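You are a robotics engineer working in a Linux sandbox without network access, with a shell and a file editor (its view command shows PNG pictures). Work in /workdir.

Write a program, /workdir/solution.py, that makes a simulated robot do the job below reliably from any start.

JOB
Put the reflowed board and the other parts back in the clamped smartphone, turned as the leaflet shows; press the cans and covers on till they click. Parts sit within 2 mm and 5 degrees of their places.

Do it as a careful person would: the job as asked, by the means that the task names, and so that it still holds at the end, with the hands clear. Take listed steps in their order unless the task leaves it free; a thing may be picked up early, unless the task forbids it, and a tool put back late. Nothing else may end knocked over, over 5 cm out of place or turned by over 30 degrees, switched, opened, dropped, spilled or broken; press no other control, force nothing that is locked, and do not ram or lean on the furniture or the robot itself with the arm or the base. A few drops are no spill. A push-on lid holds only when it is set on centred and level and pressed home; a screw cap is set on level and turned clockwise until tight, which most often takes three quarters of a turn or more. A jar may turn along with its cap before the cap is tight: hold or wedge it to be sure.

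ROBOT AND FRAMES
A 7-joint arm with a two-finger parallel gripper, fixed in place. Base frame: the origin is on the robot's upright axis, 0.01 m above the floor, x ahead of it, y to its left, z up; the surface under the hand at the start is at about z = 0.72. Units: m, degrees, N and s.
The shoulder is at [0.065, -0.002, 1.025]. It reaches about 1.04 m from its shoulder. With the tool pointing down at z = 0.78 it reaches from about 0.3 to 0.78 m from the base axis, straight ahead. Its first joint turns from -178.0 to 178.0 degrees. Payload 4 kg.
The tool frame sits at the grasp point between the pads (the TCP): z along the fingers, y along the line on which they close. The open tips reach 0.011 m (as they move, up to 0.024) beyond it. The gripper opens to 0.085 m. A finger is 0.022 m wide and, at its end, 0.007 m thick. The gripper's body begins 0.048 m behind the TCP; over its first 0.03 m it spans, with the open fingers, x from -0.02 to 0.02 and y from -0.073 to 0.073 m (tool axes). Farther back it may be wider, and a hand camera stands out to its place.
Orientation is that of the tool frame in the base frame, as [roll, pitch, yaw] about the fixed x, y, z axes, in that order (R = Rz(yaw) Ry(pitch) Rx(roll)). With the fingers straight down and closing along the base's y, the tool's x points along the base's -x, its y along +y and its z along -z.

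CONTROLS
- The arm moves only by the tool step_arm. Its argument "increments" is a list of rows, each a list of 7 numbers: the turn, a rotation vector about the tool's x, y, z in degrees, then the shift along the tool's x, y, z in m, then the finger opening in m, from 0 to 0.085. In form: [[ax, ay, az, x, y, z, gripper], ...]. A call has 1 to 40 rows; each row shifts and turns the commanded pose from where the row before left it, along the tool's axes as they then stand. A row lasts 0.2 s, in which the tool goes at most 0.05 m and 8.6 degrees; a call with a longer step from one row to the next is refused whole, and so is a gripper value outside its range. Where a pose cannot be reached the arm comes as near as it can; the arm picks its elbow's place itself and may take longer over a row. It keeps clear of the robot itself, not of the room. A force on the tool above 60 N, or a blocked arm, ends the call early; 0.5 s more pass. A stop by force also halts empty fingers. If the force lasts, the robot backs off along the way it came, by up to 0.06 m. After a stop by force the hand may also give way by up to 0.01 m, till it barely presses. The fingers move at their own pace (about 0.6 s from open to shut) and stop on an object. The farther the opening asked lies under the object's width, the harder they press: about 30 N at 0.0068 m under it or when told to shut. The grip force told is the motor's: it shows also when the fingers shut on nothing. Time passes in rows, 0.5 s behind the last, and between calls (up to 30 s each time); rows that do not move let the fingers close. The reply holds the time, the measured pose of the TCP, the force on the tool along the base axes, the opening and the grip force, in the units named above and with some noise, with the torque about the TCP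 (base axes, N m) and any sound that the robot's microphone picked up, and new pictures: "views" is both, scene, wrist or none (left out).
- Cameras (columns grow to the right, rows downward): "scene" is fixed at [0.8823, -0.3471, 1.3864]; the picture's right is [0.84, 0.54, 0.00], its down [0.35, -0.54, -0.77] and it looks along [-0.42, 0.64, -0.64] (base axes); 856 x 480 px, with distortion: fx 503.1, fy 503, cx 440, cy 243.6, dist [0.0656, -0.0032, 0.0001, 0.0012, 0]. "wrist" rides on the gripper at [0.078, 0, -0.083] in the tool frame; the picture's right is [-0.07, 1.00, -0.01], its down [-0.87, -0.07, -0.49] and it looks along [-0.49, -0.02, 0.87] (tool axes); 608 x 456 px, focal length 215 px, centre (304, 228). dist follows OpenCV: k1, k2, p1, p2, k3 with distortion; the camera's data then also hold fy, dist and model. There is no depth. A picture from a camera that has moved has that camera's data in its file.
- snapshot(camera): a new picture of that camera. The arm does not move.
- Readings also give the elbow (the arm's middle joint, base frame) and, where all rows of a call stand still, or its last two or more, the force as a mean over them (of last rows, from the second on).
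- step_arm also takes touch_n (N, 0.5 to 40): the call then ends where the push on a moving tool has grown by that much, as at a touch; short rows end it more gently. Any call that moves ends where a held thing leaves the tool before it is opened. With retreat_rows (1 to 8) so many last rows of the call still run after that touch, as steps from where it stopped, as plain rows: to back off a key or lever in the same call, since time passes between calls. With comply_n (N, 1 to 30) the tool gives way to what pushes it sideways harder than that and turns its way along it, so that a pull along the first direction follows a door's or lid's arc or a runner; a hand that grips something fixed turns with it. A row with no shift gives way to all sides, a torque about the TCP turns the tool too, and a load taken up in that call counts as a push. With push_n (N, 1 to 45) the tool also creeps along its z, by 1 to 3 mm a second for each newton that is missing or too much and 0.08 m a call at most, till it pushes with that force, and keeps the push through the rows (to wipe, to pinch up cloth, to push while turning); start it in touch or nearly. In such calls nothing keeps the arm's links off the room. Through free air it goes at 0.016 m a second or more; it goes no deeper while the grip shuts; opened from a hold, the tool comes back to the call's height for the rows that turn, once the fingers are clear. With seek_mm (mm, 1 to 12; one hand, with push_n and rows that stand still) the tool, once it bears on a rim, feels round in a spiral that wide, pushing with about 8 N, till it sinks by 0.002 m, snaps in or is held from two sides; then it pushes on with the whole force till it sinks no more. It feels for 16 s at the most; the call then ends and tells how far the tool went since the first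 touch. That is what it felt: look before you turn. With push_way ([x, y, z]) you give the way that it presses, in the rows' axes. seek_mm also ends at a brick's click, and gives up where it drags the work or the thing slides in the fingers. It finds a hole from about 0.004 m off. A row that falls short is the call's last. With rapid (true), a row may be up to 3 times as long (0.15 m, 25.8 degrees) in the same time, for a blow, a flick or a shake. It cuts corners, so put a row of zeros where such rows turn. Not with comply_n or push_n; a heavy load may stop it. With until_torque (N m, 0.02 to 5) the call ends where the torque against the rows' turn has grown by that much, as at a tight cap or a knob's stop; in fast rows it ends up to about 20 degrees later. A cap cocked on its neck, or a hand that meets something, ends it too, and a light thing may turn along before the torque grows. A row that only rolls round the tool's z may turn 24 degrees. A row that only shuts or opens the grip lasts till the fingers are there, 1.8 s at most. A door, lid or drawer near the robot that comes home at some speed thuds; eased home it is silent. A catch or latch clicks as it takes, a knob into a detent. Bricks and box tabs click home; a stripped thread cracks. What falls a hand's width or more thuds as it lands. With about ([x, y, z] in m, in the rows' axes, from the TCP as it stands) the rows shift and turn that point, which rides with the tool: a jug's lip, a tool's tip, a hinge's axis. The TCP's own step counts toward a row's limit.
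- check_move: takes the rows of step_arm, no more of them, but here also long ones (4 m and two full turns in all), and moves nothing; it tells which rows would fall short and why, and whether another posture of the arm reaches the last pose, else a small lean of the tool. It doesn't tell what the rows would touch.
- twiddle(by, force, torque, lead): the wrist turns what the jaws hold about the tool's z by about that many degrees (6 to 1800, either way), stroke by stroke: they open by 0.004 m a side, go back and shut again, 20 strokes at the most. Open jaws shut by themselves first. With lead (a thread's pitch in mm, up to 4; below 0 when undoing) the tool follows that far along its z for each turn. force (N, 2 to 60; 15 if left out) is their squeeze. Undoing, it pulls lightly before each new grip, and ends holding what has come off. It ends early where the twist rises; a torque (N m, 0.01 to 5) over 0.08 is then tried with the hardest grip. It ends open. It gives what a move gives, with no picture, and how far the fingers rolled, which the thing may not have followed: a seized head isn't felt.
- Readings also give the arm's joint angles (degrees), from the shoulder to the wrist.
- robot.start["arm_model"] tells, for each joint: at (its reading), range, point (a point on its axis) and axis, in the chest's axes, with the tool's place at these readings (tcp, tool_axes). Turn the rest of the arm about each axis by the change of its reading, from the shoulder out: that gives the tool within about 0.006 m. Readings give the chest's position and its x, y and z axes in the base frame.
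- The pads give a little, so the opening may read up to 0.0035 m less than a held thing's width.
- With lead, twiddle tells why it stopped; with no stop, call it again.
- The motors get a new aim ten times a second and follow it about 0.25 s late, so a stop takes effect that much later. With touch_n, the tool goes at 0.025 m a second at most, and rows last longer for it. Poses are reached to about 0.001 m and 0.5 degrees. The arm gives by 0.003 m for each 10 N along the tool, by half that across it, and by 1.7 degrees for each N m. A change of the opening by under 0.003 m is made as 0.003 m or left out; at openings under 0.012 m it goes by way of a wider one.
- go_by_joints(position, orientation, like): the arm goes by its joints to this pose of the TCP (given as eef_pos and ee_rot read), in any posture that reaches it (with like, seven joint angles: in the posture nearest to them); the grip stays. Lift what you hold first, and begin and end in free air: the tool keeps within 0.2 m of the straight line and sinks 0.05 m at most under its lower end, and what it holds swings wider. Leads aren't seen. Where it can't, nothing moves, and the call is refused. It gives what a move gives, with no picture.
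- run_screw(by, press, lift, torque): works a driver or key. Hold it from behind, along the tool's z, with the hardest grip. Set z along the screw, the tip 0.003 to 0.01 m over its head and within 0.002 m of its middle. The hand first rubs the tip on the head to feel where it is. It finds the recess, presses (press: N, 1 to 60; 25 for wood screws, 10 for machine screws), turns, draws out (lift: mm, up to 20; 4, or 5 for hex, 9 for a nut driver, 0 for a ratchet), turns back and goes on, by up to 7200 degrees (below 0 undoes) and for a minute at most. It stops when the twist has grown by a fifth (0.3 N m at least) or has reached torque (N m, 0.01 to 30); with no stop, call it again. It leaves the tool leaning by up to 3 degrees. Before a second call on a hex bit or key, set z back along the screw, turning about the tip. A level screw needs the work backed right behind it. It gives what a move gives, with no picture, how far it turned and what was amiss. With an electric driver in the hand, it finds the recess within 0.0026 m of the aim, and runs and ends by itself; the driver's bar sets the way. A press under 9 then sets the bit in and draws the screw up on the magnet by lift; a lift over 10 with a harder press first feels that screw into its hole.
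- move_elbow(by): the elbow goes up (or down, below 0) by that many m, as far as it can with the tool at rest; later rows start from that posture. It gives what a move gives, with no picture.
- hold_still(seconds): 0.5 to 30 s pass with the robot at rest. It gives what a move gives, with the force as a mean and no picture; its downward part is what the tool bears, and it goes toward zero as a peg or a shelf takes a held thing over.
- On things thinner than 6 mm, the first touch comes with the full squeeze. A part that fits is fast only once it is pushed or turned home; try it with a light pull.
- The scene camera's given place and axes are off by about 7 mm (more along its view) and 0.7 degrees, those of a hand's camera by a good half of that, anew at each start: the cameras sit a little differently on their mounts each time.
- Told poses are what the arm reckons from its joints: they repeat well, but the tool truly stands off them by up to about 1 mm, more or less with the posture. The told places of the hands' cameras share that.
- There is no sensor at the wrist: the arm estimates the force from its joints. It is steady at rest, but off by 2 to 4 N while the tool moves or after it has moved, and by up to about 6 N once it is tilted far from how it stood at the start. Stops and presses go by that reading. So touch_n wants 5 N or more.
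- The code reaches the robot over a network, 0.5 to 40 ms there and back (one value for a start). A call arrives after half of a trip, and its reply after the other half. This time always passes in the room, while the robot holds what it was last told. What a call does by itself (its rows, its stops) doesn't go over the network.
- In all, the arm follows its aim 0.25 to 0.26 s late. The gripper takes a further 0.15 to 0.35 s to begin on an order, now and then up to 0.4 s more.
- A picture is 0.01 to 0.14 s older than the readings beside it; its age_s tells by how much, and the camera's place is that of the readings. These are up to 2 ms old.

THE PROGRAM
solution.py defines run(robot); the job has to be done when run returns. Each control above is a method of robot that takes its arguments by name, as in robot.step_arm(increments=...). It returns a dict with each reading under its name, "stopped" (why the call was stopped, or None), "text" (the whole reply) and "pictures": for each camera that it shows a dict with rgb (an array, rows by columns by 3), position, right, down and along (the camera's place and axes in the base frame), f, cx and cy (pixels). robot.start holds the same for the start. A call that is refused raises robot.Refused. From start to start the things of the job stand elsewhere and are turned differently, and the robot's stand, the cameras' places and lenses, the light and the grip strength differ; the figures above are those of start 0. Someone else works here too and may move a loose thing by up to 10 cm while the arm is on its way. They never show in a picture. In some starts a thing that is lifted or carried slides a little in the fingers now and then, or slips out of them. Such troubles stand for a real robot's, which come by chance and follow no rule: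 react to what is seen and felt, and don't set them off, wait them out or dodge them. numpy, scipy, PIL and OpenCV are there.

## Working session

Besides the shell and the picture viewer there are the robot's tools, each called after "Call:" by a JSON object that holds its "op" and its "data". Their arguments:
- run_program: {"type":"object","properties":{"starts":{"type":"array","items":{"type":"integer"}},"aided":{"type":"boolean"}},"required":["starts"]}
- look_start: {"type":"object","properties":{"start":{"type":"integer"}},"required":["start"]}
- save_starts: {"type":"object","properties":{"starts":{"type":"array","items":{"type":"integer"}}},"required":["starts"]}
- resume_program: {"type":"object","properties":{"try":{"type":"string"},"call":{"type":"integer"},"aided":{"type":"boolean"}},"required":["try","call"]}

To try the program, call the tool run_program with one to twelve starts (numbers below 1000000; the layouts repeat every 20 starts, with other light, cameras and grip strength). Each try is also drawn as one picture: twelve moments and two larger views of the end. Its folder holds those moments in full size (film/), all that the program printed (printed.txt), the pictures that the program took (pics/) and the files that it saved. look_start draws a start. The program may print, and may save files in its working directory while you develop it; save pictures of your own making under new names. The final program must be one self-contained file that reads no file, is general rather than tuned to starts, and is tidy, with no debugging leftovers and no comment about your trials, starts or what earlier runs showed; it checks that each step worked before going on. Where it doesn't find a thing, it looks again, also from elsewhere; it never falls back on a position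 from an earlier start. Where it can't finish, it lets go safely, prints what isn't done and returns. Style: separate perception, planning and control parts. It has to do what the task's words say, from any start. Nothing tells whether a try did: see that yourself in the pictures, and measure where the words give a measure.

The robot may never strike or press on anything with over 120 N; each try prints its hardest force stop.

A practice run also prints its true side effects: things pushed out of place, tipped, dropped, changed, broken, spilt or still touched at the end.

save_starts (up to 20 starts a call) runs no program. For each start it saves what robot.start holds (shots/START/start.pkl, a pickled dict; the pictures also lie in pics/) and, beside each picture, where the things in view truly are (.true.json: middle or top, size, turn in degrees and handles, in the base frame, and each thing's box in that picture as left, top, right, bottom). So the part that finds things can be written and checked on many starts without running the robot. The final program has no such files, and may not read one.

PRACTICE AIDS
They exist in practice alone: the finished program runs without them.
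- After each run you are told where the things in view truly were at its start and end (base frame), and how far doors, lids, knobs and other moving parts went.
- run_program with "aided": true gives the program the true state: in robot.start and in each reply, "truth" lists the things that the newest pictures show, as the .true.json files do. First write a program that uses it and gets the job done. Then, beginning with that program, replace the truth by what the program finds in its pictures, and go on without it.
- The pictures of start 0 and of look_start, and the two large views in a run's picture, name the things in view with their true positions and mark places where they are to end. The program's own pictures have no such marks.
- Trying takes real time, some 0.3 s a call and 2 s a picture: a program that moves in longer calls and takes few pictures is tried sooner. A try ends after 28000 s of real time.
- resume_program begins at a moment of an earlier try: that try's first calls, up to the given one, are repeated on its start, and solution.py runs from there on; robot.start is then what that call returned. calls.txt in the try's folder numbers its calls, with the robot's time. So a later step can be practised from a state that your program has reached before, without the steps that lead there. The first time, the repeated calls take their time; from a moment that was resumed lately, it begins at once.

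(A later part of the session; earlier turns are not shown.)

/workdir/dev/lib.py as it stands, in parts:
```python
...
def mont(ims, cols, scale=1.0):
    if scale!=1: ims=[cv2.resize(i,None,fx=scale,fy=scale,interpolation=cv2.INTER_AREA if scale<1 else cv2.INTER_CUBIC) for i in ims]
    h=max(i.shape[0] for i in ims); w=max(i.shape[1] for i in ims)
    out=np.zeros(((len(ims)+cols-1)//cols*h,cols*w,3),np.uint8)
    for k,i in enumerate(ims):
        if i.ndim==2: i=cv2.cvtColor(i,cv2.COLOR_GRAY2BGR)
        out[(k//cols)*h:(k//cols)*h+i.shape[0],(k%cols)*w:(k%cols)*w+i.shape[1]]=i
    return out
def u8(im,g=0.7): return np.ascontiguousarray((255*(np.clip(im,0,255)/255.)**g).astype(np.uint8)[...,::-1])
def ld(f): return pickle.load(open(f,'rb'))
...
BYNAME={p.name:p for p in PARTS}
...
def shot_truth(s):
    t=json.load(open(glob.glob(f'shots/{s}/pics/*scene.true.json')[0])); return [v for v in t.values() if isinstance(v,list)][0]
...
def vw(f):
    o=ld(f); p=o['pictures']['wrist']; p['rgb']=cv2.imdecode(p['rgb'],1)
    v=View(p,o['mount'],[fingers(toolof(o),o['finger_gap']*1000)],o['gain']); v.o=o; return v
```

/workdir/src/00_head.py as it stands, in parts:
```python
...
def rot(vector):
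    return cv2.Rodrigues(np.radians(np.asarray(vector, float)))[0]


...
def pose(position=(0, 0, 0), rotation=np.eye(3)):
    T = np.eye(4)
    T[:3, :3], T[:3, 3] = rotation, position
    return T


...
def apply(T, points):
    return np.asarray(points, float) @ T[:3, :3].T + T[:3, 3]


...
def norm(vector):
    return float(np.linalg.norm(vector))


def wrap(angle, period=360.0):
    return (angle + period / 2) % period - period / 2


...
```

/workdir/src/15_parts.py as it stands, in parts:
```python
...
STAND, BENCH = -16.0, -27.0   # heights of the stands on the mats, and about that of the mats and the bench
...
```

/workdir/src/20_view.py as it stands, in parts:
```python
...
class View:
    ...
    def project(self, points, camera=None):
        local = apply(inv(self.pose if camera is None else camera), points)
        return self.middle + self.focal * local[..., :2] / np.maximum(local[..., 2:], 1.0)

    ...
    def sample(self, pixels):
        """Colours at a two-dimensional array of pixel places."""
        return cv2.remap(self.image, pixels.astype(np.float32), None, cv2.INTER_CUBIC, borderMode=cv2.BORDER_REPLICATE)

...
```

```bash
cd /workdir && cat src/60_grasp.py src/70_job.py dev/dbg.py exp.sh dev/lg.py; cat tmp/c.py tmp/mt.py tmp/w.py dev/lib.py dev/sub.py
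```

```text
# =============================================================================================
# Planning: how to hold a part
# =============================================================================================

GRIP_DEPTH = {"pocket": 7.0, "can": 8.0, "cover": 7.0, "tray": 8.0, "back": 6.0}   # of the tips under its top
LEAST_DEPTH = 2.8                                                                 # the tips are bevelled
REST_HEIGHT = {"pocket": 2.4, "can": 1.5, "cover": 1.3, "tray": 0.0, "back": 1.0}  # where it is let go at the lowest
RELEASE = 3.0                                                                     # how far the fingers open for that


@dataclass
class Grasp:
    body: Body          # the part, in that one of its like turns to which the hold refers
    hold: np.ndarray    # the tool's pose in the part's frame
    width: float
    depth: float
    cost: float

    @property
    def tool(self):
        return self.body.pose @ self.hold


def fingertips(tool, gap, travel=0.0, margin=0.6):
    """Points on the undersides of the bevelled fingertips, swept as they open by the travel."""
    knots = np.array([0, 2.4, 5, 7]) + (-margin, -margin, margin + travel / 2, margin + travel / 2)
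    x, y, side = map(np.ravel, np.meshgrid(np.linspace(-1, 1, 17) * (FINGER_WIDTH / 2 + margin),
                                           np.linspace(knots[0], knots[-1], 14), (-1, 1)))
    return apply(tool, np.column_stack([x, side * (gap / 2 + y), tip_length(gap) - np.interp(y, knots, (2.5, 0, 0, 2))]))


def overlap(points, bodies):
    """How far the points have to rise to lie above the bodies."""
    return float(np.max(from_above(bodies, points)[0] - points[:, 2]))


def release_height(part, tool, width, phone):
    """How far above this pose of the tool the fingers can let go without touching the phone."""
    return max(overlap(fingertips(tool, width, RELEASE), [phone]) + 0.5, REST_HEIGHT[part.kind])


def holds(part, body, leans):
    """The ways to take a part by two opposite sides, with the hand leaning about the line of the grip."""
    size, depth = body.scale * np.array(part.size), GRIP_DEPTH[part.kind]
    for quarter, lean in itertools.product(range(4), leans):
        length, width, top = size[quarter % 2], size[1 - quarter % 2], size[2]
        offsets = np.array([0, -0.5, 0.5, -1, 1]) * (45 if part.kind == "back" else 7)
        thin = part.kind == "pocket" and part.size[2] < 3   # then the pads reach its stand, which may be as wide as it
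        risk = 3.0 * (thin and width < length) + 0.02 * width
        if part.kind == "tray":
            width, top = body.scale * CAP_WIDTH, body.scale * CAP_TOP
            offsets = [] if quarter % 2 else [(body.scale * CAP_X + 6.5) * (1 - quarter)]
        for offset in offsets if width < 78 else []:
            middle = np.clip(offset, *np.multiply((-1, 1), max(0, length - FINGER_WIDTH) / 2))
            hold = (hand_down(Z * (top - depth), 90 * quarter) @ shift(x=middle) @ turn(y=lean)
                    @ shift(x=offset - middle, z=-tip_length(width)))
            yield Grasp(body, hold, width, depth, 0.8 * abs(offset / offsets[-1]) + 0.15 * abs(lean) + risk)


def grasps(part, body, phone, others, kinematics):
    """The holds that leave room for the hand both where the part lies and at its seat."""
    far = min(kinematics.slack(raised(phone, hand_down(b.pose[:3, 3], 0))) - margin for b, margin in ((body, 30), (phone, 70))) < 0
    near = [phone] + [other for other in others if norm(other.pose[:3, 3] - body.pose[:3, 3]) < 130]
    ground = -np.inf if abs(body.pose[2, 3] - part.height_on(STAND, phone)) < 4 else 0.0
    for grasp in holds(part, body, range(-15, 16, 3) if far else [0]):
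        there = part.seat_in(phone) @ grasp.hold
        drop = release_height(part, there, grasp.width, phone)
        for T in part.like_poses(body.pose):
            here = T @ grasp.hold
            tips = fingertips(here, grasp.width, 6)
            loss = max(0.0, overlap(tips, near) + 0.5, ground - apply(inv(T), tips)[:, 2].min() + 0.3)
            twist = sum(wrap(bearing(tool[:3, 0]) - kinematics.outward(tool[:3, 3])) ** 2 for tool in (here, there))
            if grasp.depth - loss > LEAST_DEPTH and not intrusion(phone, here).any():
                yield Grasp(body.moved(T), shift(z=loss) @ grasp.hold, grasp.width, grasp.depth - loss,
                            grasp.cost + drop + 3 * loss + twist / 300 ** 2)


def choose_grasp(part, body, phone, others, kinematics, failed):
    """The best grasp that the arm reaches, if possible away from the tool's poses that have failed."""
    def cost(grasp):
        return grasp.cost + 5 * sum(norm(T[:3, 3] - grasp.tool[:3, 3]) < 15 and abs(T[:3, 1] @ grasp.tool[:3, 1]) > 0.8
                                    for T in failed)

    for grasp in sorted(grasps(part, body, phone, others, kinematics), key=cost):
        poses = [raised(phone, T) for T in (grasp.tool, part.seat_in(phone) @ grasp.hold)]
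        if all(kinematics.slack(T) > 5 and kinematics.solve(T) is not None for T in poses):
            return grasp
    return None


def pressing_pose(point, phone, kinematics, heading):
    """The tool's pose with its shut fingers on a point, clear of the phone and turned little from a heading."""
    def cost(T):
        return max(overlap(fingertips(T, 0), [phone]), -1.5) + abs(wrap(bearing(T[:3, 0]) - heading)) / 600

    poses = [kinematics.leaned(hand_down(point, yaw_of(phone.pose) + 90 * quarter), 10) @ shift(z=-tip_length(0))
             for quarter in range(4)]
    return min((T for T in poses if kinematics.solve(T) is not None), key=cost, default=poses[0])


# =============================================================================================
# Planning: the job
# =============================================================================================

ATTEMPTS = 3
SQUEEZE = 2.5        # how far under a part's width the fingers are told to close
SNAP_FORCE = 52.0    # more than any catch takes
TRAY_FORCE = 15.0


class Job:
    def __init__(self, robot):
        self.arm = Arm(robot)
        self.lookout = Lookout(self.arm)
        self.failed = []   # poses of the tool at which a grasp did not work

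    @property
    def phone(self):
        return self.lookout.phone

    def rise(self):
        T = raised(self.phone, self.arm.aim, self.arm.opening)
        if T[2, 3] > self.arm.aim[2, 3]:
            self.arm.line(T, pace=10)

    def take(self, part, body):
        """Pick a part up; return the grasp and the part's pose in the tool's frame."""
        arm, lookout = self.arm, self.lookout
        others = [place for other, place in lookout.places.items() if other is not part]
        grasp = choose_grasp(part, body, self.phone, others, arm.kinematics, self.failed)
        if grasp is None:
            raise Trouble("the fingers cannot get at it")
        log('grasp', grasp.hold[:3, 3], round(bearing(grasp.hold[:3, 0])), 'lean', 180 - tilt_of(grasp.hold), 'depth', grasp.depth, 'cost', grasp.cost)  #DBG
        grasp.body = lookout.measure(part, grasp.body, raised(self.phone, grasp.tool, 85))

        T, opening = grasp.tool, grasp.width + 6
        arm.swing(raised(self.phone, T, 85))
        arm.grip(opening)
        arm.line(shift(z=max(grasp.depth + 1, raised(self.phone, T, opening, STAND + 3)[2, 3] - T[2, 3])) @ T, pace=10)
        if arm.creep(T, pace=2.5):
            arm.rest(tip_length(grasp.width) - tip_length(opening))
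            log('touched early', arm.tool[2, 3] - T[2, 3], arm.force)  #DBG
        if grasp.depth - (arm.tool[2, 3] - T[2, 3]) < LEAST_DEPTH:
            self.failed.append(T)
            raise Trouble("something is in the way of the fingers")
        held = inv(arm.tool) @ grasp.body.pose
        held[1, 3] = inv(grasp.hold)[1, 3]   # the fingers centre it
        arm.grip(grasp.width - SQUEEZE)
        log('gripped', inv(T) @ arm.tool, arm.gap - grasp.width, arm.squeeze)  #DBG
        if not arm.holds(grasp.width):
            self.failed.append(T)
            raise Trouble("the fingers did not get hold of it")
        arm.line(shift(z=6) @ arm.aim, pace=3)
        self.rise()
        return grasp, held

    def check_hold(self, part, grasp):
        if not self.arm.holds(grasp.width):
            spot = self.arm.tool[:3, 3] if self.arm.lost_at is None else self.arm.lost_at
            self.lookout.places[part] = grasp.body.moved(pose(np.append(spot[:2], grasp.body.pose[2, 3])))
            raise Trouble("it slipped out of the fingers")

    def carry(self, part, grasp, held, target):
        """Bring the held part over a pose; return its pose in the tool's frame as it is seen there."""
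        self.check_hold(part, grasp)
        self.arm.swing(raised(self.phone, target @ grasp.hold, grasp.width))
        self.arm.line(raised(self.phone, target @ grasp.hold, grasp.width, 10), pace=5)
        self.check_hold(part, grasp)
        return self.lookout.measure_held(part, held)

    def let_go(self, width):
        """Open just enough to release, and wider once the fingers are clear."""
        self.arm.grip(width + RELEASE)
        log('opened', self.arm.gap - width, self.arm.squeeze, self.arm.force)  #DBG
        if self.arm.gap < width + 1.5:
            self.arm.grip(width + 2 * RELEASE)
        self.arm.line(shift(z=6) @ self.arm.aim, pace=3)
        self.rise()
        self.arm.grip(85)

    def set_down(self, part, grasp, held):
        """Lower the part as far as the fingers can go, and let it settle on its seat."""
        arm = self.arm
        held = self.carry(part, grasp, held, part.seat_in(self.phone))
        seat = part.seat_in(self.phone)
        T = seat @ grasp.hold
        T = pose(seat[:3, 3] - (T @ held)[:3, 3]) @ T
        T = shift(z=release_height(part, T, grasp.width, self.phone)) @ T
        arm.swing(shift(z=arm.aim[2, 3] - T[2, 3]) @ T)
        if arm.creep(T, pace=2.5):
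            log('touched', arm.force)  #DBG
            arm.rest()
        log('release', inv(seat) @ arm.tool @ held, arm.gap - grasp.width, arm.squeeze)  #DBG
        self.lookout.places[part] = grasp.body.moved(seat)
        self.let_go(grasp.width)

    def press(self, part):
        """Press a can or cover on until it clicks."""
        arm = self.arm
        top = part.seat_in(self.phone)[:3, 3] + Z * part.size[2] * self.phone.scale
        T = pressing_pose(top, self.phone, arm.kinematics, bearing(arm.aim[:3, 0]))
        arm.swing(raised(self.phone, T))
        arm.grip(0)
        arm.line(shift(z=4) @ T, pace=5)
        clicked = arm.push(-Z, SNAP_FORCE)
        log('press', clicked, arm.force, inv(T) @ arm.tool)  #DBG
        self.rise()
        arm.grip(85)
        if not clicked:
            raise Trouble("it did not click")

    def slide_in(self, part, grasp, held):
        """Feed the tray into its slot as far as the fingers allow, and push it home with their side."""
        arm, scale = self.arm, self.phone.scale
        mouth = scale * part.size[0]
        held = self.carry(part, grasp, held, part.seat_in(self.phone) @ shift(x=mouth + 3))
        seat = part.seat_in(self.phone)
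        home = seat @ grasp.hold
        home = pose(seat[:3, 3] - (home @ held)[:3, 3]) @ home

        def out(x, y=0.0, z=0.0):
            return pose(seat[:3, :3] @ (x, y, z)) @ home

        for y, z in ((0, 0), (0, 1), (0, -1), (1, 0), (-1, 0), (0, 2), (0, -2)):
            arm.line(out(mouth + 3, y, z), pace=5)
            blocked = arm.creep(out(mouth - 6, y, z))
            log('feed', y, z, blocked, inv(seat) @ arm.tool @ held, arm.force @ seat[:3, :3])  #DBG
            self.check_hold(part, grasp)
            if not blocked:
                break
        else:
            arm.line(out(mouth + 3), pace=5)
            raise Trouble("it does not go into its slot")
        blocked = arm.creep(out(6, y, z), pace=3)
        log('fed', blocked, inv(seat) @ arm.tool @ held, arm.force @ seat[:3, :3])  #DBG
        arm.grip(grasp.width + 2 * RELEASE)
        arm.line(pose(9 * seat[:3, 0]) @ arm.aim, pace=5)
        arm.grip(0)
        clicked = arm.push(-seat[:3, 0], TRAY_FORCE, 45)
        proud = (inv(seat) @ arm.tool)[0, 3] - FINGER_WIDTH / 2 - scale * (CAP_X + 0.9)
        log('pushed', clicked, proud, arm.force @ seat[:3, :3])  #DBG
        arm.line(pose(arm.tool[:3, 3] + 6 * seat[:3, 0], arm.aim[:3, :3]), pace=5)
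        self.lookout.places[part] = grasp.body.moved(seat)
        self.rise()
        arm.grip(85)

    def install(self, part):
        log('=====', part.name, time.process_time())  #DBG
        self.arm.lost_at = None
        grasp, held = self.take(part, self.lookout.find(part))
        (self.slide_in if part.kind == "tray" else self.set_down)(part, grasp, held)
        for again in (False, True) if part.kind in ("can", "cover", "back") else (False,):
            try:
                if again:
                    self.press(part)
                self.lookout.inspect(part)
            except Trouble as trouble:
                log('IGNORED', trouble)
        self.lookout.note_fitted(part)

    def run(self):
        self.lookout.measure_phone()
        self.lookout.survey()
        for part in PARTS:
            for _ in range(ATTEMPTS):
                try:
                    self.install(part)
                    break
                except Trouble as trouble:
                    print(f"{part.name}: {trouble}")
                    log('TROUBLE', trouble)  #DBG
                    self.let_go(self.arm.gap)
        self.arm.swing(self.arm.kinematics.leaned(raised(self.phone, self.arm.aim, height=120)))


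def run(robot):
    Job(robot).run()
import pickle, time
np.set_printoptions(suppress=True, precision=2, linewidth=220)
TRUTH = {}
CALLS = [-1]
NP = [0]
_calls = open('calls_log.txt', 'a'); _log = open('log.txt', 'a')
def d6(T): return np.r_[T[:3,3],rotvec(T)].round(2)
def fmt(a):
    if isinstance(a,np.ndarray): return '['+' '.join(f'{v:.2f}'.rstrip('0').rstrip('.') for v in (d6(a) if a.shape==(4,4) else a.ravel()))+']'
    return f'{a:.3g}' if isinstance(a,(float,np.floating)) and abs(a)<1 else f'{a:.3f}'.rstrip('0') if isinstance(a,(float,np.floating)) else str(a)
def log(*a): print(f'{CALLS[0]}/{NP[0]}',*map(fmt,a),file=_log,flush=True)
def hook(arm):
    o = arm.reply; CALLS[0] += 1
    for t in o.get('truth') or []: TRUTH[t['name']] = t
    known = ('time', 'eef_pos', 'ee_rot', 'force', 'wrist_torque', 'finger_gap', 'grasp_force', 'joint', 'elbow', 'chest', 'mean force', 'stops so far')
    extra = [l for l in o['text'].split('\n') if not l.startswith(known)]
    print(CALLS[0], o['time'], fmt(arm.tool[:3, 3]), 'err', fmt(arm.tool[:3, 3] - getattr(arm, 'aim', arm.tool)[:3, 3]), o['ee_rot'], 'F', o['force'], 'gap', round(arm.gap, 1), o['grasp_force'], ' | '.join(extra), file=_calls, flush=True)
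    if any(extra): log('  !',*extra)
def keep(lookout):
    NP[0]+=1; o=dict(lookout.arm.reply); p=dict(o['pictures']['wrist']); p['rgb']=cv2.imencode('.png',p['rgb'])[1]; o['pictures']={'wrist':p}
    o.update(mount=lookout.mount,gain=lookout.gain,phone=lookout.phone and (lookout.phone.pose,lookout.phone.scale))
    pickle.dump(o,open(f'{NP[0]:03d}.pkl','wb'))


def true_pose(name):
    t=TRUTH.get(name)
    return t and (np.append(1000*np.array(t['centre'][:2]),1000*t['foot_top_z'][0]),t['yaw'],t.get('tilt'))
def off_truth(part,body):
    t=true_pose(part.name)
    return t and np.r_[body.pose[:3,3]-t[0],wrap(yaw_of(body.pose)-t[1],360/part.symmetry),tilt_of(body.pose),t[2]].round(1)
PHONE=[]
def true_seat(part):
    t=true_pose(part.name); S=part.seat_in(PHONE[0])
    return t and np.r_[apply(inv(S),t[0]),wrap(t[1]-yaw_of(S),360/part.symmetry),t[2]].round(1)


#!/bin/bash
cd /workdir; cat src/0*.py dev/dbg.py src/[1-9]*.py "$@" > solution.py; python -m py_compile solution.py
"""lg.py RUN... : anomalies only; lg.py RUN -p name : full log of a part; -a: one line for every part"""
import sys,re,glob
args=sys.argv[1:]; part=None; every='-a' in args
if every: args.remove('-a')
if '-p' in args: i=args.index('-p'); part=args[i+1]; del args[i:i+2]
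def nums(l): return [float(x) for x in re.findall(r'(?<![\w/.])-?\d+\.?\d*(?:e-?\d+)?(?![/\d])',l.split(' ',1)[1])]
for run in [r for a in args for r in sorted(glob.glob(f'runs/{a}*'))]:
    blocks=re.split(r'(?m)^(?=\S+ =====)',open(run+'/log.txt').read()); print('##',run[5:],len(blocks)-1,'attempts')
    for b in blocks:
        L=b.strip().split('\n'); head=L[0].replace('=====','').rsplit(' ',1)[0]
        if part:
            if part in head: print('\n'.join(l[:170] for l in L if '  phone' not in l))
            continue
        out=[]
        for l in L:
            if ' ' not in l: continue
            k=l.split()[1]; n=nums(l); t=l.split(' ',1)[1].strip(); pic=l.split()[0]
            if k in('=====','phone','touch','opened') or t=='survey misses []' or 'heard: snap' in t:
                if k=='opened' and n[0]<1.5: out.append(t)
            elif k=='recognise':
                if 'None' in t[:40] or len(n)>7 and (max(abs(n[4]),abs(n[5]))>2.5 or abs(n[7])>8) or n[1]<.7 or n[3]<.5: out.append(pic+' rec '+t[t.find('[') if '[' in t else -4:])
            elif k=='grasp':
                if n[4]>0 or n[5]<4: out.append(t)
            elif k=='measure':
                if n[0]<.62 or len(n)>6 and (max(abs(n[2]),abs(n[3]))>1.6 or abs(n[4])>1.5 and 'back' not in head and 'tray' not in head): out.append(pic+' '+t)
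            elif k=='gripped':
                if max(map(abs,n[:3]))>.9 or abs(n[6])>.8: out.append(pic+' '+t)
            elif k=='held':
                if n[0]>.5 and (max(abs(n[2]),abs(n[3]))>.6 or abs(n[4])>1.4): out.append(pic+' '+t)
            elif k=='release':
                if max(abs(n[0]),abs(n[1]))>.8: out.append(t)
            elif k=='inspect':
                if every or n[0]<.6 or n[2]<.6 or max(abs(n[3]),abs(n[4]))>.9 or abs(n[8])>3 and 'coin' not in head or len(n)>13 and n[13]>0: out.append(pic+' '+t)
            elif k=='press':
                if 'True' not in t: out.append(t)
            else: out.append(pic+' '+t[:140])
        if out: print(head+':','; '.join(out))
"""c.py OUT half RUN:n:part ... crops round the true place of a part (or x,y,z)"""
exec(open('/workdir/dev/lib.py').read())
ims=[]; h=float(sys.argv[2])
for a in sys.argv[3:]:
    run,ns,name=a.split(':'); run=glob.glob(f'runs/{run}*')[0]
    for n in map(int,ns.split(',')):
        v=vw(f'{run}/{n:03d}.pkl'); t=None; k=n
        if name=='tip': P=apply(toolof(v.o),(0,0,22))
        elif name[0]=='@': P=[p for p in PARTS if name[1:] in p.name][0].seat_in(Body([],*v.o['phone']))[:3,3]
        else:
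            while not t: t=[t for t in ld(f'{run}/{k:03d}.pkl').get('truth',[]) if name in t['name']]; k-=1
            P=1000*np.array(t[0]['centre'])
        c=v.project(P); s=250; k=s/(2*h*215/norm(P-v.eye))
        im=cv2.warpAffine(u8(v.image,.8),np.array([[k,0,s/2-k*c[0]],[0,k,s/2-k*c[1]]]),(s,s),flags=cv2.INTER_CUBIC); cv2.putText(im,str(n),(2,12),0,.4,(0,255,255)); ims.append(im)
cv2.imwrite(f'tmp/{sys.argv[1]}.png',mont(ims,min(5,len(ims))))
exec(open('/workdir/dev/lib.py').read())
for run in sys.argv[1:]:
    seen=set()
    for f in sorted(glob.glob(f'runs/{run}/[0-9]*.pkl')):
        for t in ld(f).get('truth',[]):
            k=(*t['centre'][:2],t['yaw']) if t['name']=='blue parts board' else None
            if k and k not in seen: seen.add(k); print(f[-7:-4],k,end='; ')
    print()
exec(open('/workdir/dev/lib.py').read())
ims=[u8(vw(glob.glob(f'runs/{sys.argv[2]}/{int(n):03d}.pkl')[0]).image,.9)[:340] for n in sys.argv[3:]]
cv2.imwrite(f'tmp/{sys.argv[1]}.png',mont(ims,min(2,len(ims))))
import glob, pickle, sys, time, os
_src=[f for f in sorted(glob.glob('/workdir/src/*.py'))]
for _f in _src: exec(compile(open(_f).read(),_f,'exec'))
np.set_printoptions(suppress=True, precision=2, linewidth=200)
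def mont(ims, cols, scale=1.0):
    if scale!=1: ims=[cv2.resize(i,None,fx=scale,fy=scale,interpolation=cv2.INTER_AREA if scale<1 else cv2.INTER_CUBIC) for i in ims]
    h=max(i.shape[0] for i in ims); w=max(i.shape[1] for i in ims)
    out=np.zeros(((len(ims)+cols-1)//cols*h,cols*w,3),np.uint8)
    for k,i in enumerate(ims):
        if i.ndim==2: i=cv2.cvtColor(i,cv2.COLOR_GRAY2BGR)
        out[(k//cols)*h:(k//cols)*h+i.shape[0],(k%cols)*w:(k%cols)*w+i.shape[1]]=i
    return out
def u8(im,g=0.7): return np.ascontiguousarray((255*(np.clip(im,0,255)/255.)**g).astype(np.uint8)[...,::-1])
def ld(f): return pickle.load(open(f,'rb'))
def toolof(o): return pose(1000*np.array(o['eef_pos']),Rotation.from_euler('xyz',o['ee_rot'],degrees=True).as_matrix())
def truths(d):
    T={}
    for f in sorted(glob.glob(d+'/*.pkl')):
        for t in ld(f).get('truth',[]): T[t['name']]=t
    return T
M11=pose((-1.27,-3.54,-4.27),rot((0.01,0.04,-0.26)))
M1=pose((3.41,1.8,-0.62),rot((-0.02,0.08,-0.22)))
BYNAME={p.name:p for p in PARTS}
def overlay(v,body,others=(),size=300,pad=6,g=0.7):
    e=Edges(v,body,others,3); P=v.project(body.to_base(np.vstack([q.rim(2)[0] for q in body.prisms])))
    P=np.clip(P,0,v.image.shape[1::-1]); c=(P.min(0)+P.max(0))/2; k=size/(np.ptp(P,axis=0).max()+2*pad)
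    im=cv2.warpAffine(u8(v.image,g),np.array([[k,0,size/2-k*c[0]],[0,k,size/2-k*c[1]]]),(size,size),flags=cv2.INTER_CUBIC)
    if len(e.points):
        off,st=e.peaks(.8)
        for p,o,s in zip(e.pixels,off,st):
            cv2.circle(im,tuple(np.rint(((p-c)*k+size/2)*16).astype(int)),14,(0,255,0) if abs(o)<.7 and s>.2 else (0,0,255),-1,cv2.LINE_AA,4)
    return im
def scat(x,y,title,w=400,h=300):
    im=np.full((h,w,3),255,np.uint8); x=np.array(x,float); y=np.array(y,float)
    lo=np.array([x.min(),y.min()]); hi=np.array([x.max(),y.max()]); m=(hi-lo)*.06+1e-6; lo-=m; hi+=m
    f=lambda a,b:(int((a-lo[0])/(hi[0]-lo[0])*w),int(h-(b-lo[1])/(hi[1]-lo[1])*h))
    for k in (0,1):
        st=[s for s in (.01,.02,.05,.1,.2,.5,1,2,5,10,20,50,100,200,500) if (hi[k]-lo[k])/s<11][0]
        for t in np.arange(np.ceil(lo[k]/st),hi[k]/st)*st:
            p,q=(f(t,lo[1]),f(t,hi[1])) if k==0 else (f(lo[0],t),f(hi[0],t))
            cv2.line(im,p,q,(150,)*3 if abs(t)<1e-9 else (225,)*3); cv2.putText(im,f'{t:.3g}',(p[0]+1,p[1]-2),0,.33,(0,0,0))
    for a,b in zip(x,y): cv2.circle(im,f(a,b),2,(200,0,0),-1)
    cv2.putText(im,title,(40,12),0,.42,(0,0,200)); cv2.rectangle(im,(0,0),(w-1,h-1),(0,0,0)); return im
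import json
def shot_truth(s):
    t=json.load(open(glob.glob(f'shots/{s}/pics/*scene.true.json')[0])); return [v for v in t.values() if isinstance(v,list)][0]
def log(*a): pass
def vw(f):
    o=ld(f); p=o['pictures']['wrist']; p['rgb']=cv2.imdecode(p['rgb'],1)
    v=View(p,o['mount'],[fingers(toolof(o),o['finger_gap']*1000)],o['gain']); v.o=o; return v
def sub(f,*pairs):
    s=open(f).read()
    for a,b in pairs:
        assert a in s,(f,a); s=s.replace(a,b)
    open(f,'w').write(s)
def cut(f,a,b,new):
    s=open(f).read(); i=s.index(a); j=s.index(b,i+1) if b else len(s); open(f,'w').write(s[:i]+new+s[j:])
```

```bash
cd /workdir && export OMP_NUM_THREADS=1
python tmp/mt.py 025_start41 025_start43 025_start45 025_start46 025_start50 025_start55 | cut -c1-700; for r in 45 46 50 55; do grep ===== runs/025_start$r/log.txt | awk '{printf "%s %s %s; ", $1,$3,$4}' | cut -c1-900; echo; done
```

```text
002 (0.724, 0.12, -77.0); 002 (0.437, 0.477, -41.0); 026 (0.468, 0.436, -27.0); 212 (0.467, 0.436, -27.0); 246 (0.467, 0.438, -27.0); 252 (0.724, 0.119, -78.0); 

002 (0.616, -0.158, -94.0); 002 (0.592, 0.306, -102.0); 020 (0.591, 0.309, -102.0); 086 (0.591, 0.312, -102.0); 
001 (0.604, -0.036, -86.0); 004 (0.538, 0.421, -111.0); 037 (0.54, 0.422, -112.0); 221 (0.587, 0.405, -122.0); 294 (0.586, 0.405, -122.0); 430 (0.602, -0.036, -86.0); 
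49/16 reflowed main; 68/19 reflowed main; 84/22 reflowed main; 116/28 small shield; 123/31 small shield; 126/32 small shield; 129/33 large shield; 136/36 large shield; 139/37 large shield; 142/38 wide camera; 178/46 macro camera; 258/85 macro camera; 344/127 macro camera; 428/168 main camera; 448/173 main camera; 480/179 selfie camera; 515/190 selfie camera; 534/193 selfie camera; 568/199 earpiece 67.103; 575/202 earpiece 67.773; 578/203 earpiece 68.005; 581/204 port board; 616/212 audio jack; 654/222 coin motor; 682/230 coin motor; 704/235 coin motor; 726/240 loudspeaker 76.841; 761/248 phone battery; 791/254 lower cover; 842/264 board cover; 887/272 card tray; 941/278 back cover; 964/281 back cover; 

48/16 reflowed main; 79/22 small shield; 124/30 large shield; 174/38 wide camera; 204/44 macro camera; 235/50 main camera; 266/56 selfie camera; 297/62 earpiece 33.555; 331/68 port board; 347/71 port board; 378/77 audio jack; 410/83 coin motor; 459/103 coin motor; 474/106 coin motor; 489/109 loudspeaker 43.289; 525/117 phone battery; 557/123 lower cover; 634/161 lower cover; 711/199 lower cover; 788/237 board cover; 835/245 card tray; 906/251 back cover; 

49/16 reflowed main; 80/22 small shield; 125/30 large shield; 172/38 wide camera; 203/44 macro camera; 234/50 main camera; 265/56 selfie camera; 296/62 earpiece 35.017; 326/68 port board; 358/74 audio jack; 389/80 coin motor; 420/86 loudspeaker 39.627; 456/99 loudspeaker 43.203; 459/100 loudspeaker 43.4; 462/101 phone battery; 493/107 lower cover; 540/115 board cover; 586/123 card tray; 637/129 back cover; 

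50/16 reflowed main; 67/19 reflowed main; 98/25 small shield; 181/66 small shield; 184/67 small shield; 187/68 large shield; 203/71 large shield; 219/74 large shield; 235/77 wide camera; 255/82 wide camera; 271/85 wide camera; 287/88 macro camera; 359/123 macro camera; 433/159 macro camera; 507/195 main camera; 538/201 selfie camera; 559/206 selfie camera; 579/209 selfie camera; 626/226 earpiece 78.609; 646/231 earpiece 79.363; 662/234 earpiece 79.729; 678/237 port board; 718/256 port board; 721/257 port board; 724/258 audio jack; 768/275 audio jack; 771/276 audio jack; 774/277 coin motor; 798/284 coin motor; 831/290 loudspeaker 98.145; 913/329 loudspeaker 116.88; 993/367 loudspeaker 134.827; 1075/406 phone battery; 1106/412 lower cover; 1113/415 lower cover; 1116/416 lower cover; 1119/417 board cover; 1166/425 card tray; 1223/429 card tray; 1292/463 card tray; 1367/499 back cover; 1385/
```

```bash
cd /workdir && export OMP_NUM_THREADS=1 && ls runs | tail -12; for d in runs/02[56]*; do echo $d; python tmp/mt.py $(basename $d) | cut -c1-500; done
```

```text
022_start33
022_start36
023_start20
023_start22
024_start11
024_start20
025_start41
025_start43
025_start45
025_start46
025_start50
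025_start55
runs/025_start41

runs/025_start43

runs/025_start45
002 (0.724, 0.12, -77.0); 002 (0.437, 0.477, -41.0); 026 (0.468, 0.436, -27.0); 212 (0.467, 0.436, -27.0); 246 (0.467, 0.438, -27.0); 252 (0.724, 0.119, -78.0); 
runs/025_start46

runs/025_start50
002 (0.616, -0.158, -94.0); 002 (0.592, 0.306, -102.0); 020 (0.591, 0.309, -102.0); 086 (0.591, 0.312, -102.0); 
runs/025_start55
001 (0.604, -0.036, -86.0); 004 (0.538, 0.421, -111.0); 037 (0.54, 0.422, -112.0); 221 (0.587, 0.405, -122.0); 294 (0.586, 0.405, -122.0); 430 (0.602, -0.036, -86.0); 
```

```bash
cd /workdir && export OMP_NUM_THREADS=1 && cat tmp/pd.py; ls runs/025_start41 runs/025_start41/* | head -30; python dev/lg.py 025_start41 -p reflowed | head -14 | cut -c1-150; python dev/lg.py 025_start43 -p reflowed | head -8 | cut -c1-150;  python dev/lg.py 025_start45 -p reflowed | head -24 | cut -c1-150; python dev/lg.py 025_start55 -p reflowed | head -14 | cut -c1-150
```

```text
exec(open('/workdir/dev/lib.py').read())
run='023_start22'; v0=[vw(f'runs/{run}/{n:03d}.pkl') for n in range(9,17)]; PT,S=v0[0].o['phone']; TR={t['name']:t for v in v0 for t in v.o.get('truth',[])}
late=[vw(f) for f in sorted(glob.glob(f'runs/{run}/[0-9]*.pkl'))[16:]]; ims=[]
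for p in PARTS[:-1]:
    t=TR[p.name]; c=np.append(1000*np.array(t['centre'][:2]),PT[2,3]+S*STAND)
    gone=[v for v in late if not any(q['name']==p.name and norm(1000*np.array(q['centre'][:2])-c[:2])<10 for q in v.o.get('truth',[])) and v.shows(v.project(c),25) and late.index(v)>[i for i,w in enumerate(late) if any(q['name']==p.name and norm(1000*np.array(q['centre'][:2])-c[:2])>30 for q in w.o.get('truth',[]))][0]]
    if not gone: continue
    v=min(gone,key=lambda v:norm(v.eye-c)); h=max(15,p.size[0]*.8); T=pose(c,rot(Z*t['yaw']))
    g=np.dstack(np.meshgrid(np.linspace(-h,h,160),np.linspace(h,-h,160),0)); im=u8(v.sample(v.project(apply(T,S*g))),.9)
    a,b=(np.array(p.size[:2])/2/h*80); cv2.rectangle(im,(int(80-a),int(80-b)),(int(80+a),int(80+b)),(0,0,255)); cv2.putText(im,f'{p.name[:12]} {2*h:.0f}',(2,12),0,.4,(0,255,255)); ims.append(im)
cv2.imwrite('tmp/pd_a.png',mont(ims,8))
runs/025_start41/001.pkl
runs/025_start41/002.pkl
runs/025_start41/003.pkl
runs/025_start41/004.pkl
runs/025_start41/005.pkl
runs/025_start41/006.pkl
runs/025_start41/007.pkl
runs/025_start41/008.pkl
runs/025_start41/009.pkl
runs/025_start41/010.pkl
runs/025_start41/011.pkl
runs/025_start41/012.pkl
runs/025_start41/013.pkl
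runs/025_start41/014.pkl
runs/025_start41/015.pkl
runs/025_start41/016.pkl
runs/025_start41/017.pkl
runs/025_start41/018.pkl
runs/025_start41/019.pkl
runs/025_start41/020.pkl
runs/025_start41/021.pkl
runs/025_start41/022.pkl
runs/025_start41/023.pkl
runs/025_start41/024.pkl
runs/025_start41/025.pkl
runs/025_start41/026.pkl
runs/025_start41/027.pkl
runs/025_start41/028.pkl
runs/025_start41/029.pkl
runs/025_start41/030.pkl
## 025_start41 39 attempts
44/16 ===== reflowed main board 26.339
46/17 recognise reflowed main board [0.65 0.97 470 0.74] [0.3 0.1 0.4 -0.1 0.5 0]
46/17 grasp [0 0 17.33] 90 lean 0 depth 7. cost 8.204
50/19 measure 0.934 685 [-0 0.2 0.8 -0.1 0.5 0] level -15.185
57/19 gripped [0.19 -0.17 -0.54 -0.2 0.1 -0.11] -0.263 17.5
62/20 held 0.536 338 [-0.56 -0.11 -0.66] [-0.05 -0.56 0.55]
65/20 touched [-0.1 -1.4 4.5]
66/20 release [-0.54 -0.1 15.49 -0.58 0.07 -0.75] 0.237 19.5
67/20 opened 2.937 0 [1.1 -2 -0.8]
74/22 inspect 0.485 585 0.696 [0.4 1.99 -0.72 -1.51 1.94 -2.88] true [0.7 5.8 1.2 2.3 25]
## 025_start43 34 attempts
50/16 ===== reflowed main board 26.133
52/17 recognise reflowed main board [0.63 1 470 0.73] [1.1 -0.8 -0.1 0.4 0.3 0]
52/17 grasp [0 0 17.04] 90 lean 0 depth 7. cost 8.28
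56/19 measure 0.881 917 [0.6 -1.1 0.5 0.4 0.1 0] level -15.227
63/19 gripped [-0.6 -0.84 -0.26 0.2 0.2 0.12] 0.949 8.7
68/20 held 0.56 459 [-0.63 0.18 1.05] [-0.44 -0.54 -0.1]
71/20 touched [0.7 -1.3 3.5]
## 025_start45 33 attempts
49/16 ===== reflowed main board 27.424
51/17 recognise reflowed main board [0.6 0.98 439 0.74] [1 -0.4 0.7 0.3 0.6 0]
51/17 grasp [0 0 17.35] 90 lean 0 depth 7. cost 8.262
55/19 measure 0.916 871 [0.8 -0.6 1.2 0.3 0.5 0] level -14.925
62/19 touched early 3.994 [0.3 -1.7 0.6]
63/19   ! stopped in row 1: the held thing left the tool; the commanded pose is now the measured one
64/19 gripped [-0.65 0.69 -6.09 -0.1 -0.2 -0.03] -2.34 0.6
64/19 TROUBLE the fingers did not get hold of it
65/19 opened 3.1 0.5 [0.3 -1 1.5]
68/19 ===== reflowed main board 27.871
70/20 recognise reflowed main board [0.6 0.97 439 0.74] [0.1 0.2 0.8 0.3 0.4 0]
70/20 grasp [0 0 18.19] 180 lean 0 depth 7. cost 11.04
74/22 measure 0.92 805 [0.3 0.4 1.1 0.4 0.4 0] level -15.029
80/22 touched early 4.275 [0.8 -0.3 -0.2]
80/22 TROUBLE something is in the way of the fingers
81/22 opened 2.8 0.1 [0.8 -0.3 -0.3]
84/22 ===== reflowed main board 28.308
86/23 recognise reflowed main board [0.58 0.97 450 0.73] [0.3 0.3 0.9 0.4 0.2 0]
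86/23 grasp [0 0 17.35] 90 lean 0 depth 7. cost 8.262
90/25 measure 0.917 872 [-0.1 0.2 1 0.3 0.2 0] level -15.168
97/25 gripped [-0.37 1.61 -0.25 -0.4 -0.2 -0.11] 1.06 13.9
102/26 held 0.6 455 [-0.32 0.24 3.17] [0.97 -0.98 -0.25]
107/26 touched [-1 -1.5 4.3]
## 025_start55 43 attempts
50/16 ===== reflowed main board 26.596
52/17 recognise reflowed main board [0.63 0.97 512 0.77] [0.4 -0.2 -0.2 0.2 0.4 0]
52/17 grasp [0 0 17.11] 90 lean 0 depth 7. cost 8.18
56/19 measure 0.816 957 [-0.2 0.1 0.6 0 0.6 0] level -14.858
63/19 touched early 4.682 [-0.8 -0.4 -1.1]
63/19 TROUBLE something is in the way of the fingers
64/19 opened 3.1 0 [-1.1 -0.8 -1.1]
67/19 ===== reflowed main board 27.031
69/20 recognise reflowed main board [0.61 0.95 512 0.76] [0.2 -0.1 -0.2 0.2 0.6 0]
69/20 grasp [0 0 18.16] 0 lean 0 depth 7. cost 11.046
73/22 measure 0.914 953 [0.3 -0.2 0.5 0.2 0.2 0] level -14.899
80/22 gripped [-0.1 0.77 -0.15 -0 -0.2 -0.06] -0.389 17.6
85/23 held 0.693 450 [0.04 -0.34 0.45] [0.25 -0.18 0.42]
```

```bash
cd /workdir && export OMP_NUM_THREADS=1 && cat > tmp/ry.py <<'E'
exec(open('/workdir/dev/lib.py').read())
import collections
R=collections.defaultdict(list)
for s in range(20):
    T=shot_truth(s); mats=[t for t in T if t['name']=='blue parts board']
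    for t in T:
        if t['name'] in BYNAME:
            m=min(mats,key=lambda m:norm(np.subtract(m['centre'],t['centre'])))
            R[t['name']].append(int(wrap(t['yaw']-m['yaw'])))
    if s<2: print(mats)
for k,v in R.items(): print(k[:12].ljust(12),*[f'{x:4d}' for x in v])
E
python tmp/ry.py | cut -c1-600
```

```text
Traceback (most recent call last):
  File "/workdir/tmp/ry.py", line 8, in <module>
    m=min(mats,key=lambda m:norm(np.subtract(m['centre'],t['centre'])))
ValueError: min() iterable argument is empty
```

```bash
cd /workdir && export OMP_NUM_THREADS=1 && cat > tmp/pd2.py <<'E'
exec(open('/workdir/dev/lib.py').read())
ims=[]
for run in ['023_start20','023_start22','024_start11','025_start41','025_start43','025_start45','025_start46','025_start50','025_start55']:
    for n in (17,19):
        v=vw(f'runs/{run}/{n:03d}.pkl'); PT,S=v.o['phone']
        t=[t for t in v.o['truth'] if 'reflowed' in t['name']][0]; c=np.append(1000*np.array(t['centre'][:2]),PT[2,3]+S*STAND)
        h=45; T=pose(c,rot(Z*t['yaw']))
        g=np.dstack(np.meshgrid(np.linspace(-h,h,250),np.linspace(h,-h,250),0)); im=u8(v.sample(v.project(apply(T,S*g))),.9)
        cv2.putText(im,run[9:],(2,12),0,.4,(0,255,255)); ims.append(im)
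    print(run,[(t['name'],t['yaw']) for t in v.o['truth'] if t['name'] not in BYNAME or 'reflowed' in t['name']])
cv2.imwrite('tmp/pd_b.png',mont(ims,6))
E
python tmp/pd2.py | cut -c1-250
```

```text
023_start20 [('reflowed main board', -33.0)]
023_start22 [('reflowed main board', -25.0)]
024_start11 [('reflowed main board', -78.0), ('blue parts board', -77.0), ('leaflet', -53.0)]
025_start41 [('reflowed main board', 61.0)]
025_start43 [('reflowed main board', 101.0)]
025_start45 [('reflowed main board', 170.0)]
025_start46 [('reflowed main board', -35.0)]
025_start50 [('reflowed main board', 53.0)]
025_start55 [('reflowed main board', 45.0), ('blue parts board', -111.0)]
```

View /workdir/tmp/pd_b.png

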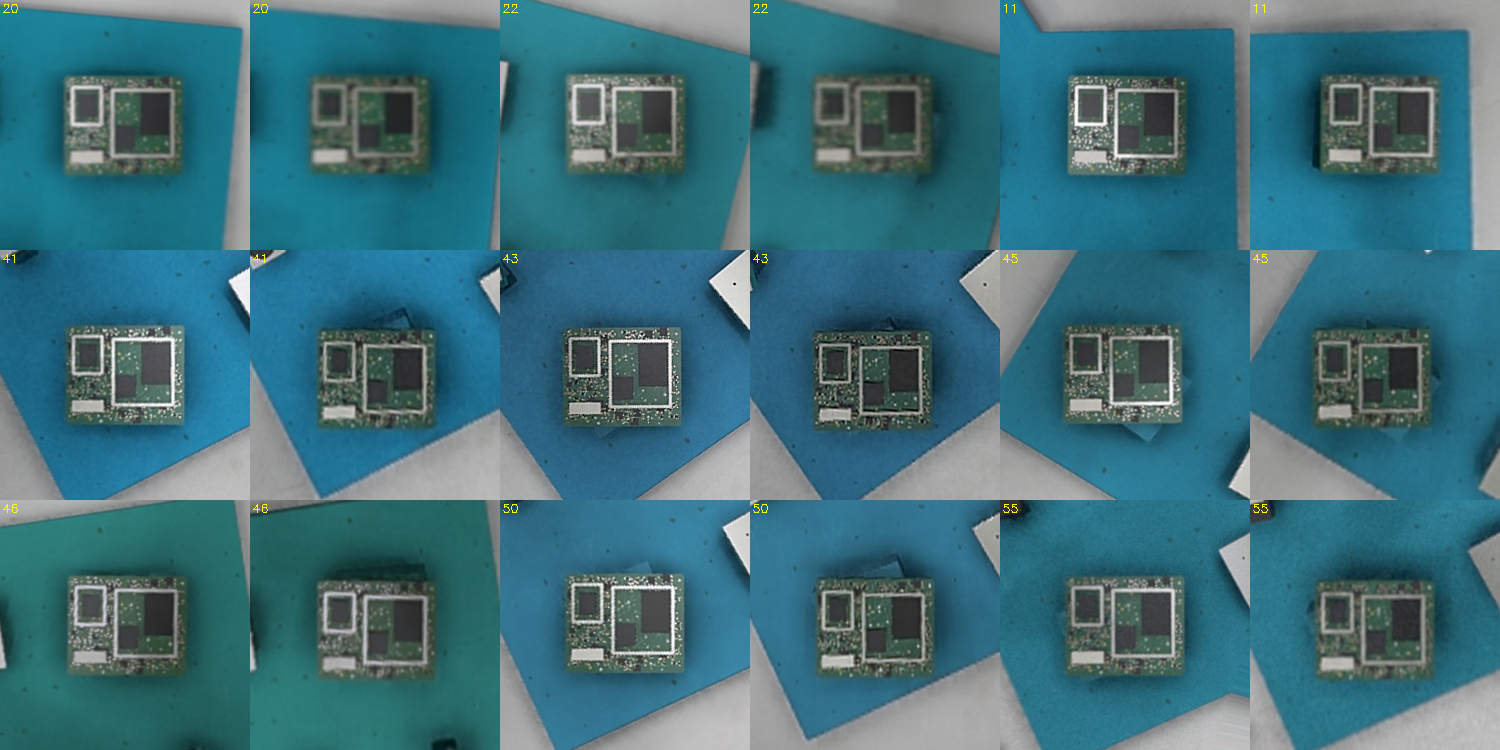

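```bash
cd /workdir && sed -n '57,66p;77,82p;94,99p' runs/025_start45/calls_log.txt | cut -c1-140; echo; sed -n '59,65p' runs/025_start55/calls_log.txt | cut -c1-140; grep -h '^[0-9/]* phone \[' runs/025*/log.txt | cut -c1-60
```

```text
56 127.8 [545.1 504.1 794.6] err [-0.08 0.43 0.08] [179.9, 0.2, -99.4] F [0.7, -0.5, 1.4] gap 85.3 0.0 
57 129.1 [545.1 504.1 794.6] err [0.33 0.56 0.08] [179.9, 0.2, -99.4] F [0.7, -0.5, 1.4] gap 46.5 0.1 
58 130.0 [544.4 503.2 775.1] err [-0.37 -0.34 -0.72] [179.9, 0.1, -99.4] F [1.2, -1.3, 1.4] gap 46.5 0.0 
59 130.8 [544.5 503.4 772.9] err [-0.27 -0.14 -0.22] [179.9, 0.2, -99.4] F [1.1, -1.1, 1.5] gap 46.5 0.1 
60 131.5 [544.7 503.6 771.3] err [-0.07 0.06 0.78] [179.9, 0.2, -99.4] F [0.5, -2.5, 2.4] gap 46.5 0.3 
61 132.3 [544.8 503.6 771.1] err [0.03 0.06 3.28] [179.8, 0.3, -99.3] F [0.0, -2.9, 5.0] gap 46.5 1.3 
62 133.2 [544.6 503.5 771.8] err [-0.19 -0.14 -0.22] [179.9, 0.2, -99.4] F [0.3, -1.7, 0.6] gap 46.5 0.0 
63 135.0 [545 503.7 774.6] err [0.21 0.06 2.58] [179.9, 0.2, -99.7] F [0.7, -1.5, 2.6] gap 38.4 0.0 stopped in row 1: the held thing left th
64 135.7 [544.2 504.3 773.9] err [-0.58 0.66 1.9] [179.9, 0.2, -99.6] F [-0.3, -2.0, 4.9] gap 38.4 0.6 
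65 136.9 [544.2 504.1 772] err [-0.58 0.46 -0] [179.8, 0.2, -99.6] F [0.3, -1.0, 1.5] gap 41.5 0.5 
76 158.0 [544.2 504.1 794.4] err [-0.04 -0.32 -0.12] [179.9, 0.2, -9.6] F [1.2, -0.2, -0.6] gap 40.3 0.1 
77 159.0 [544.3 504.3 776.2] err [0.06 -0.12 -0.42] [179.9, 0.2, -9.6] F [1.2, -0.3, 1.1] gap 40.3 0.0 
78 159.7 [544.2 504.1 774] err [-0.04 -0.32 0.08] [179.9, 0.2, -9.6] F [1.5, 0.0, 0.3] gap 40.3 0.1 
79 160.5 [544.5 504.1 772.5] err [0.26 -0.32 1.18] [180.0, 0.2, -9.6] F [0.4, -0.7, 2.5] gap 40.3 0.9 
80 161.2 [544.4 504 772.9] err [-0.09 -0.08 -0.32] [179.9, 0.2, -9.6] F [0.8, -0.3, -0.2] gap 40.3 0.0 
81 162.4 [544.4 504 773] err [-0.09 -0.08 -0.22] [179.9, 0.2, -9.6] F [0.8, -0.3, -0.3] gap 43.1 0.1 
93 184.6 [543.7 503.9 775.3] err [-0.13 -0.46 -0.42] [179.8, 0.1, -99.7] F [1.3, -1.1, 0.3] gap 46.8 0.1 
94 185.3 [543.6 504.3 773.1] err [-0.23 -0.06 0.08] [179.8, 0.2, -99.7] F [1.7, -0.4, 1.3] gap 46.8 0.0 
95 186.1 [543.5 504.1 769.8] err [-0.33 -0.26 -0.62] [179.8, 0.2, -99.7] F [1.2, 0.8, 0.1] gap 46.8 0.0 
96 186.8 [543.9 504.3 767.7] err [0.07 -0.06 -0.02] [179.8, 0.2, -99.7] F [1.4, -0.4, 0.5] gap 46.8 0.1 
97 187.9 [542.3 505 768] err [-1.53 0.64 0.28] [179.6, 0.2, -99.6] F [-1.1, 1.5, 1.1] gap 41.8 13.9 
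98 188.9 [544.1 504.2 773.1] err [0.27 -0.16 -0.62] [-179.7, 0.2, -99.6] F [1.1, -0.8, -2.9] gap 41.8 14.3 

58 120.3 [607.5 334.3 784.8] err [-0.51 0.17 0.09] [179.7, 0.0, 135.3] F [0.6, -0.8, -1.0] gap 49.3 0.1 
59 121.4 [607.6 334.5 764.5] err [-0.41 0.37 -0.31] [179.8, 0.0, 135.3] F [1.8, -0.5, -0.1] gap 49.3 0.0 
60 122.1 [607.7 334.6 761.6] err [-0.31 0.47 -0.51] [179.8, 0.0, 135.3] F [-0.1, -0.9, -0.8] gap 49.3 0.1 
61 122.8 [608.2 334.9 760.3] err [0.19 0.77 0.79] [179.7, 0.0, 135.3] F [0.3, -0.3, -0.7] gap 49.3 0.0 
62 123.5 [608 334.7 760.1] err [-0.01 0.57 3.29] [179.8, 0.0, 135.3] F [-0.4, -0.1, 2.3] gap 49.6 0.9 
63 124.4 [608 334.8 761.5] err [-0.01 0.1 0.39] [179.9, 0.0, 135.3] F [-0.8, -0.4, -1.1] gap 49.3 0.0 
64 125.6 [607.9 334.9 761.6] err [-0.11 0.2 0.49] [-180.0, 0.0, 135.3] F [-1.1, -0.8, -1.1] gap 52.4 0.0 
27/8 phone [607.08 92.71 766.64 0 -0.02 -92.31] 0.975 mount 
33/8 phone [512.11 361.74 759.52 -0.04 0 -39.55] 1.051 mount
32/8 phone [611.41 323.3 765.72 0.01 -0.06 -46.8] 0.97 mount
31/8 phone [543.67 340.11 765.09 -0.02 -0.01 -45.81] 0.991 m
32/8 phone [607.85 77.99 764.91 -0.01 0 -90.23] 1.055 mount 
33/8 phone [594.69 186.04 755.91 0.02 -0.09 -91.53] 1.031 mo
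```

```bash
cd /workdir && export OMP_NUM_THREADS=1 && cat > tmp/ry.py <<'E'
exec(open('/workdir/dev/lib.py').read())
import collections
R=collections.defaultdict(list)
runs=['022_start33','022_start36','023_start20','023_start22','024_start11','025_start41','025_start43','025_start45','025_start46','025_start50','025_start55']
for run in runs:
    TT={}; mats={}
    for n in range(1,17):
        for t in ld(f'runs/{run}/{n:03d}.pkl').get('truth',[]):
            TT[t['name']]=t
            if 'parts board' in t['name'] or 'ph ' in t['name']: mats[tuple(t['centre'])]=t
    print(run,[n for n in TT if n not in BYNAME],[m['size'] for m in mats.values()])
    for n in BYNAME:
        t=TT.get(n)
        if t and len(mats)==2:
            m=min(mats.values(),key=lambda m:norm(np.subtract(m['centre'],t['centre'])))
            d=rot(-Z*m['yaw'])@(1000*np.subtract(t['centre'],m['centre']))/ld(f'runs/{run}/016.pkl')['phone'][1]
            R[n].append(f"{d[0]:4.0f},{d[1]:4.0f},{wrap(t['yaw']-m['yaw']):4.0f}")
for k,v in R.items(): print(k[:12].ljust(12),' |'.join(v))
E
python tmp/ry.py | cut -c1-220
```

```text
022_start33 ['blue parts board', 'leaflet', 'screen cloth', 'display box'] [[0.213, 0.274, 0.013], [0.213, 0.274, 0.013]]Traceback (most recent call last):
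  File "/workdir/tmp/ry.py", line 8, in <module>
    for t in ld(f'runs/{run}/{n:03d}.pkl').get('truth',[]):
             ~~^^^^^^^^^^^^^^^^^^^^^^^^^^^
  File "<string>", line 14, in ld
FileNotFoundError: [Errno 2] No such file or directory: 'runs/022_start36/001.pkl'
```

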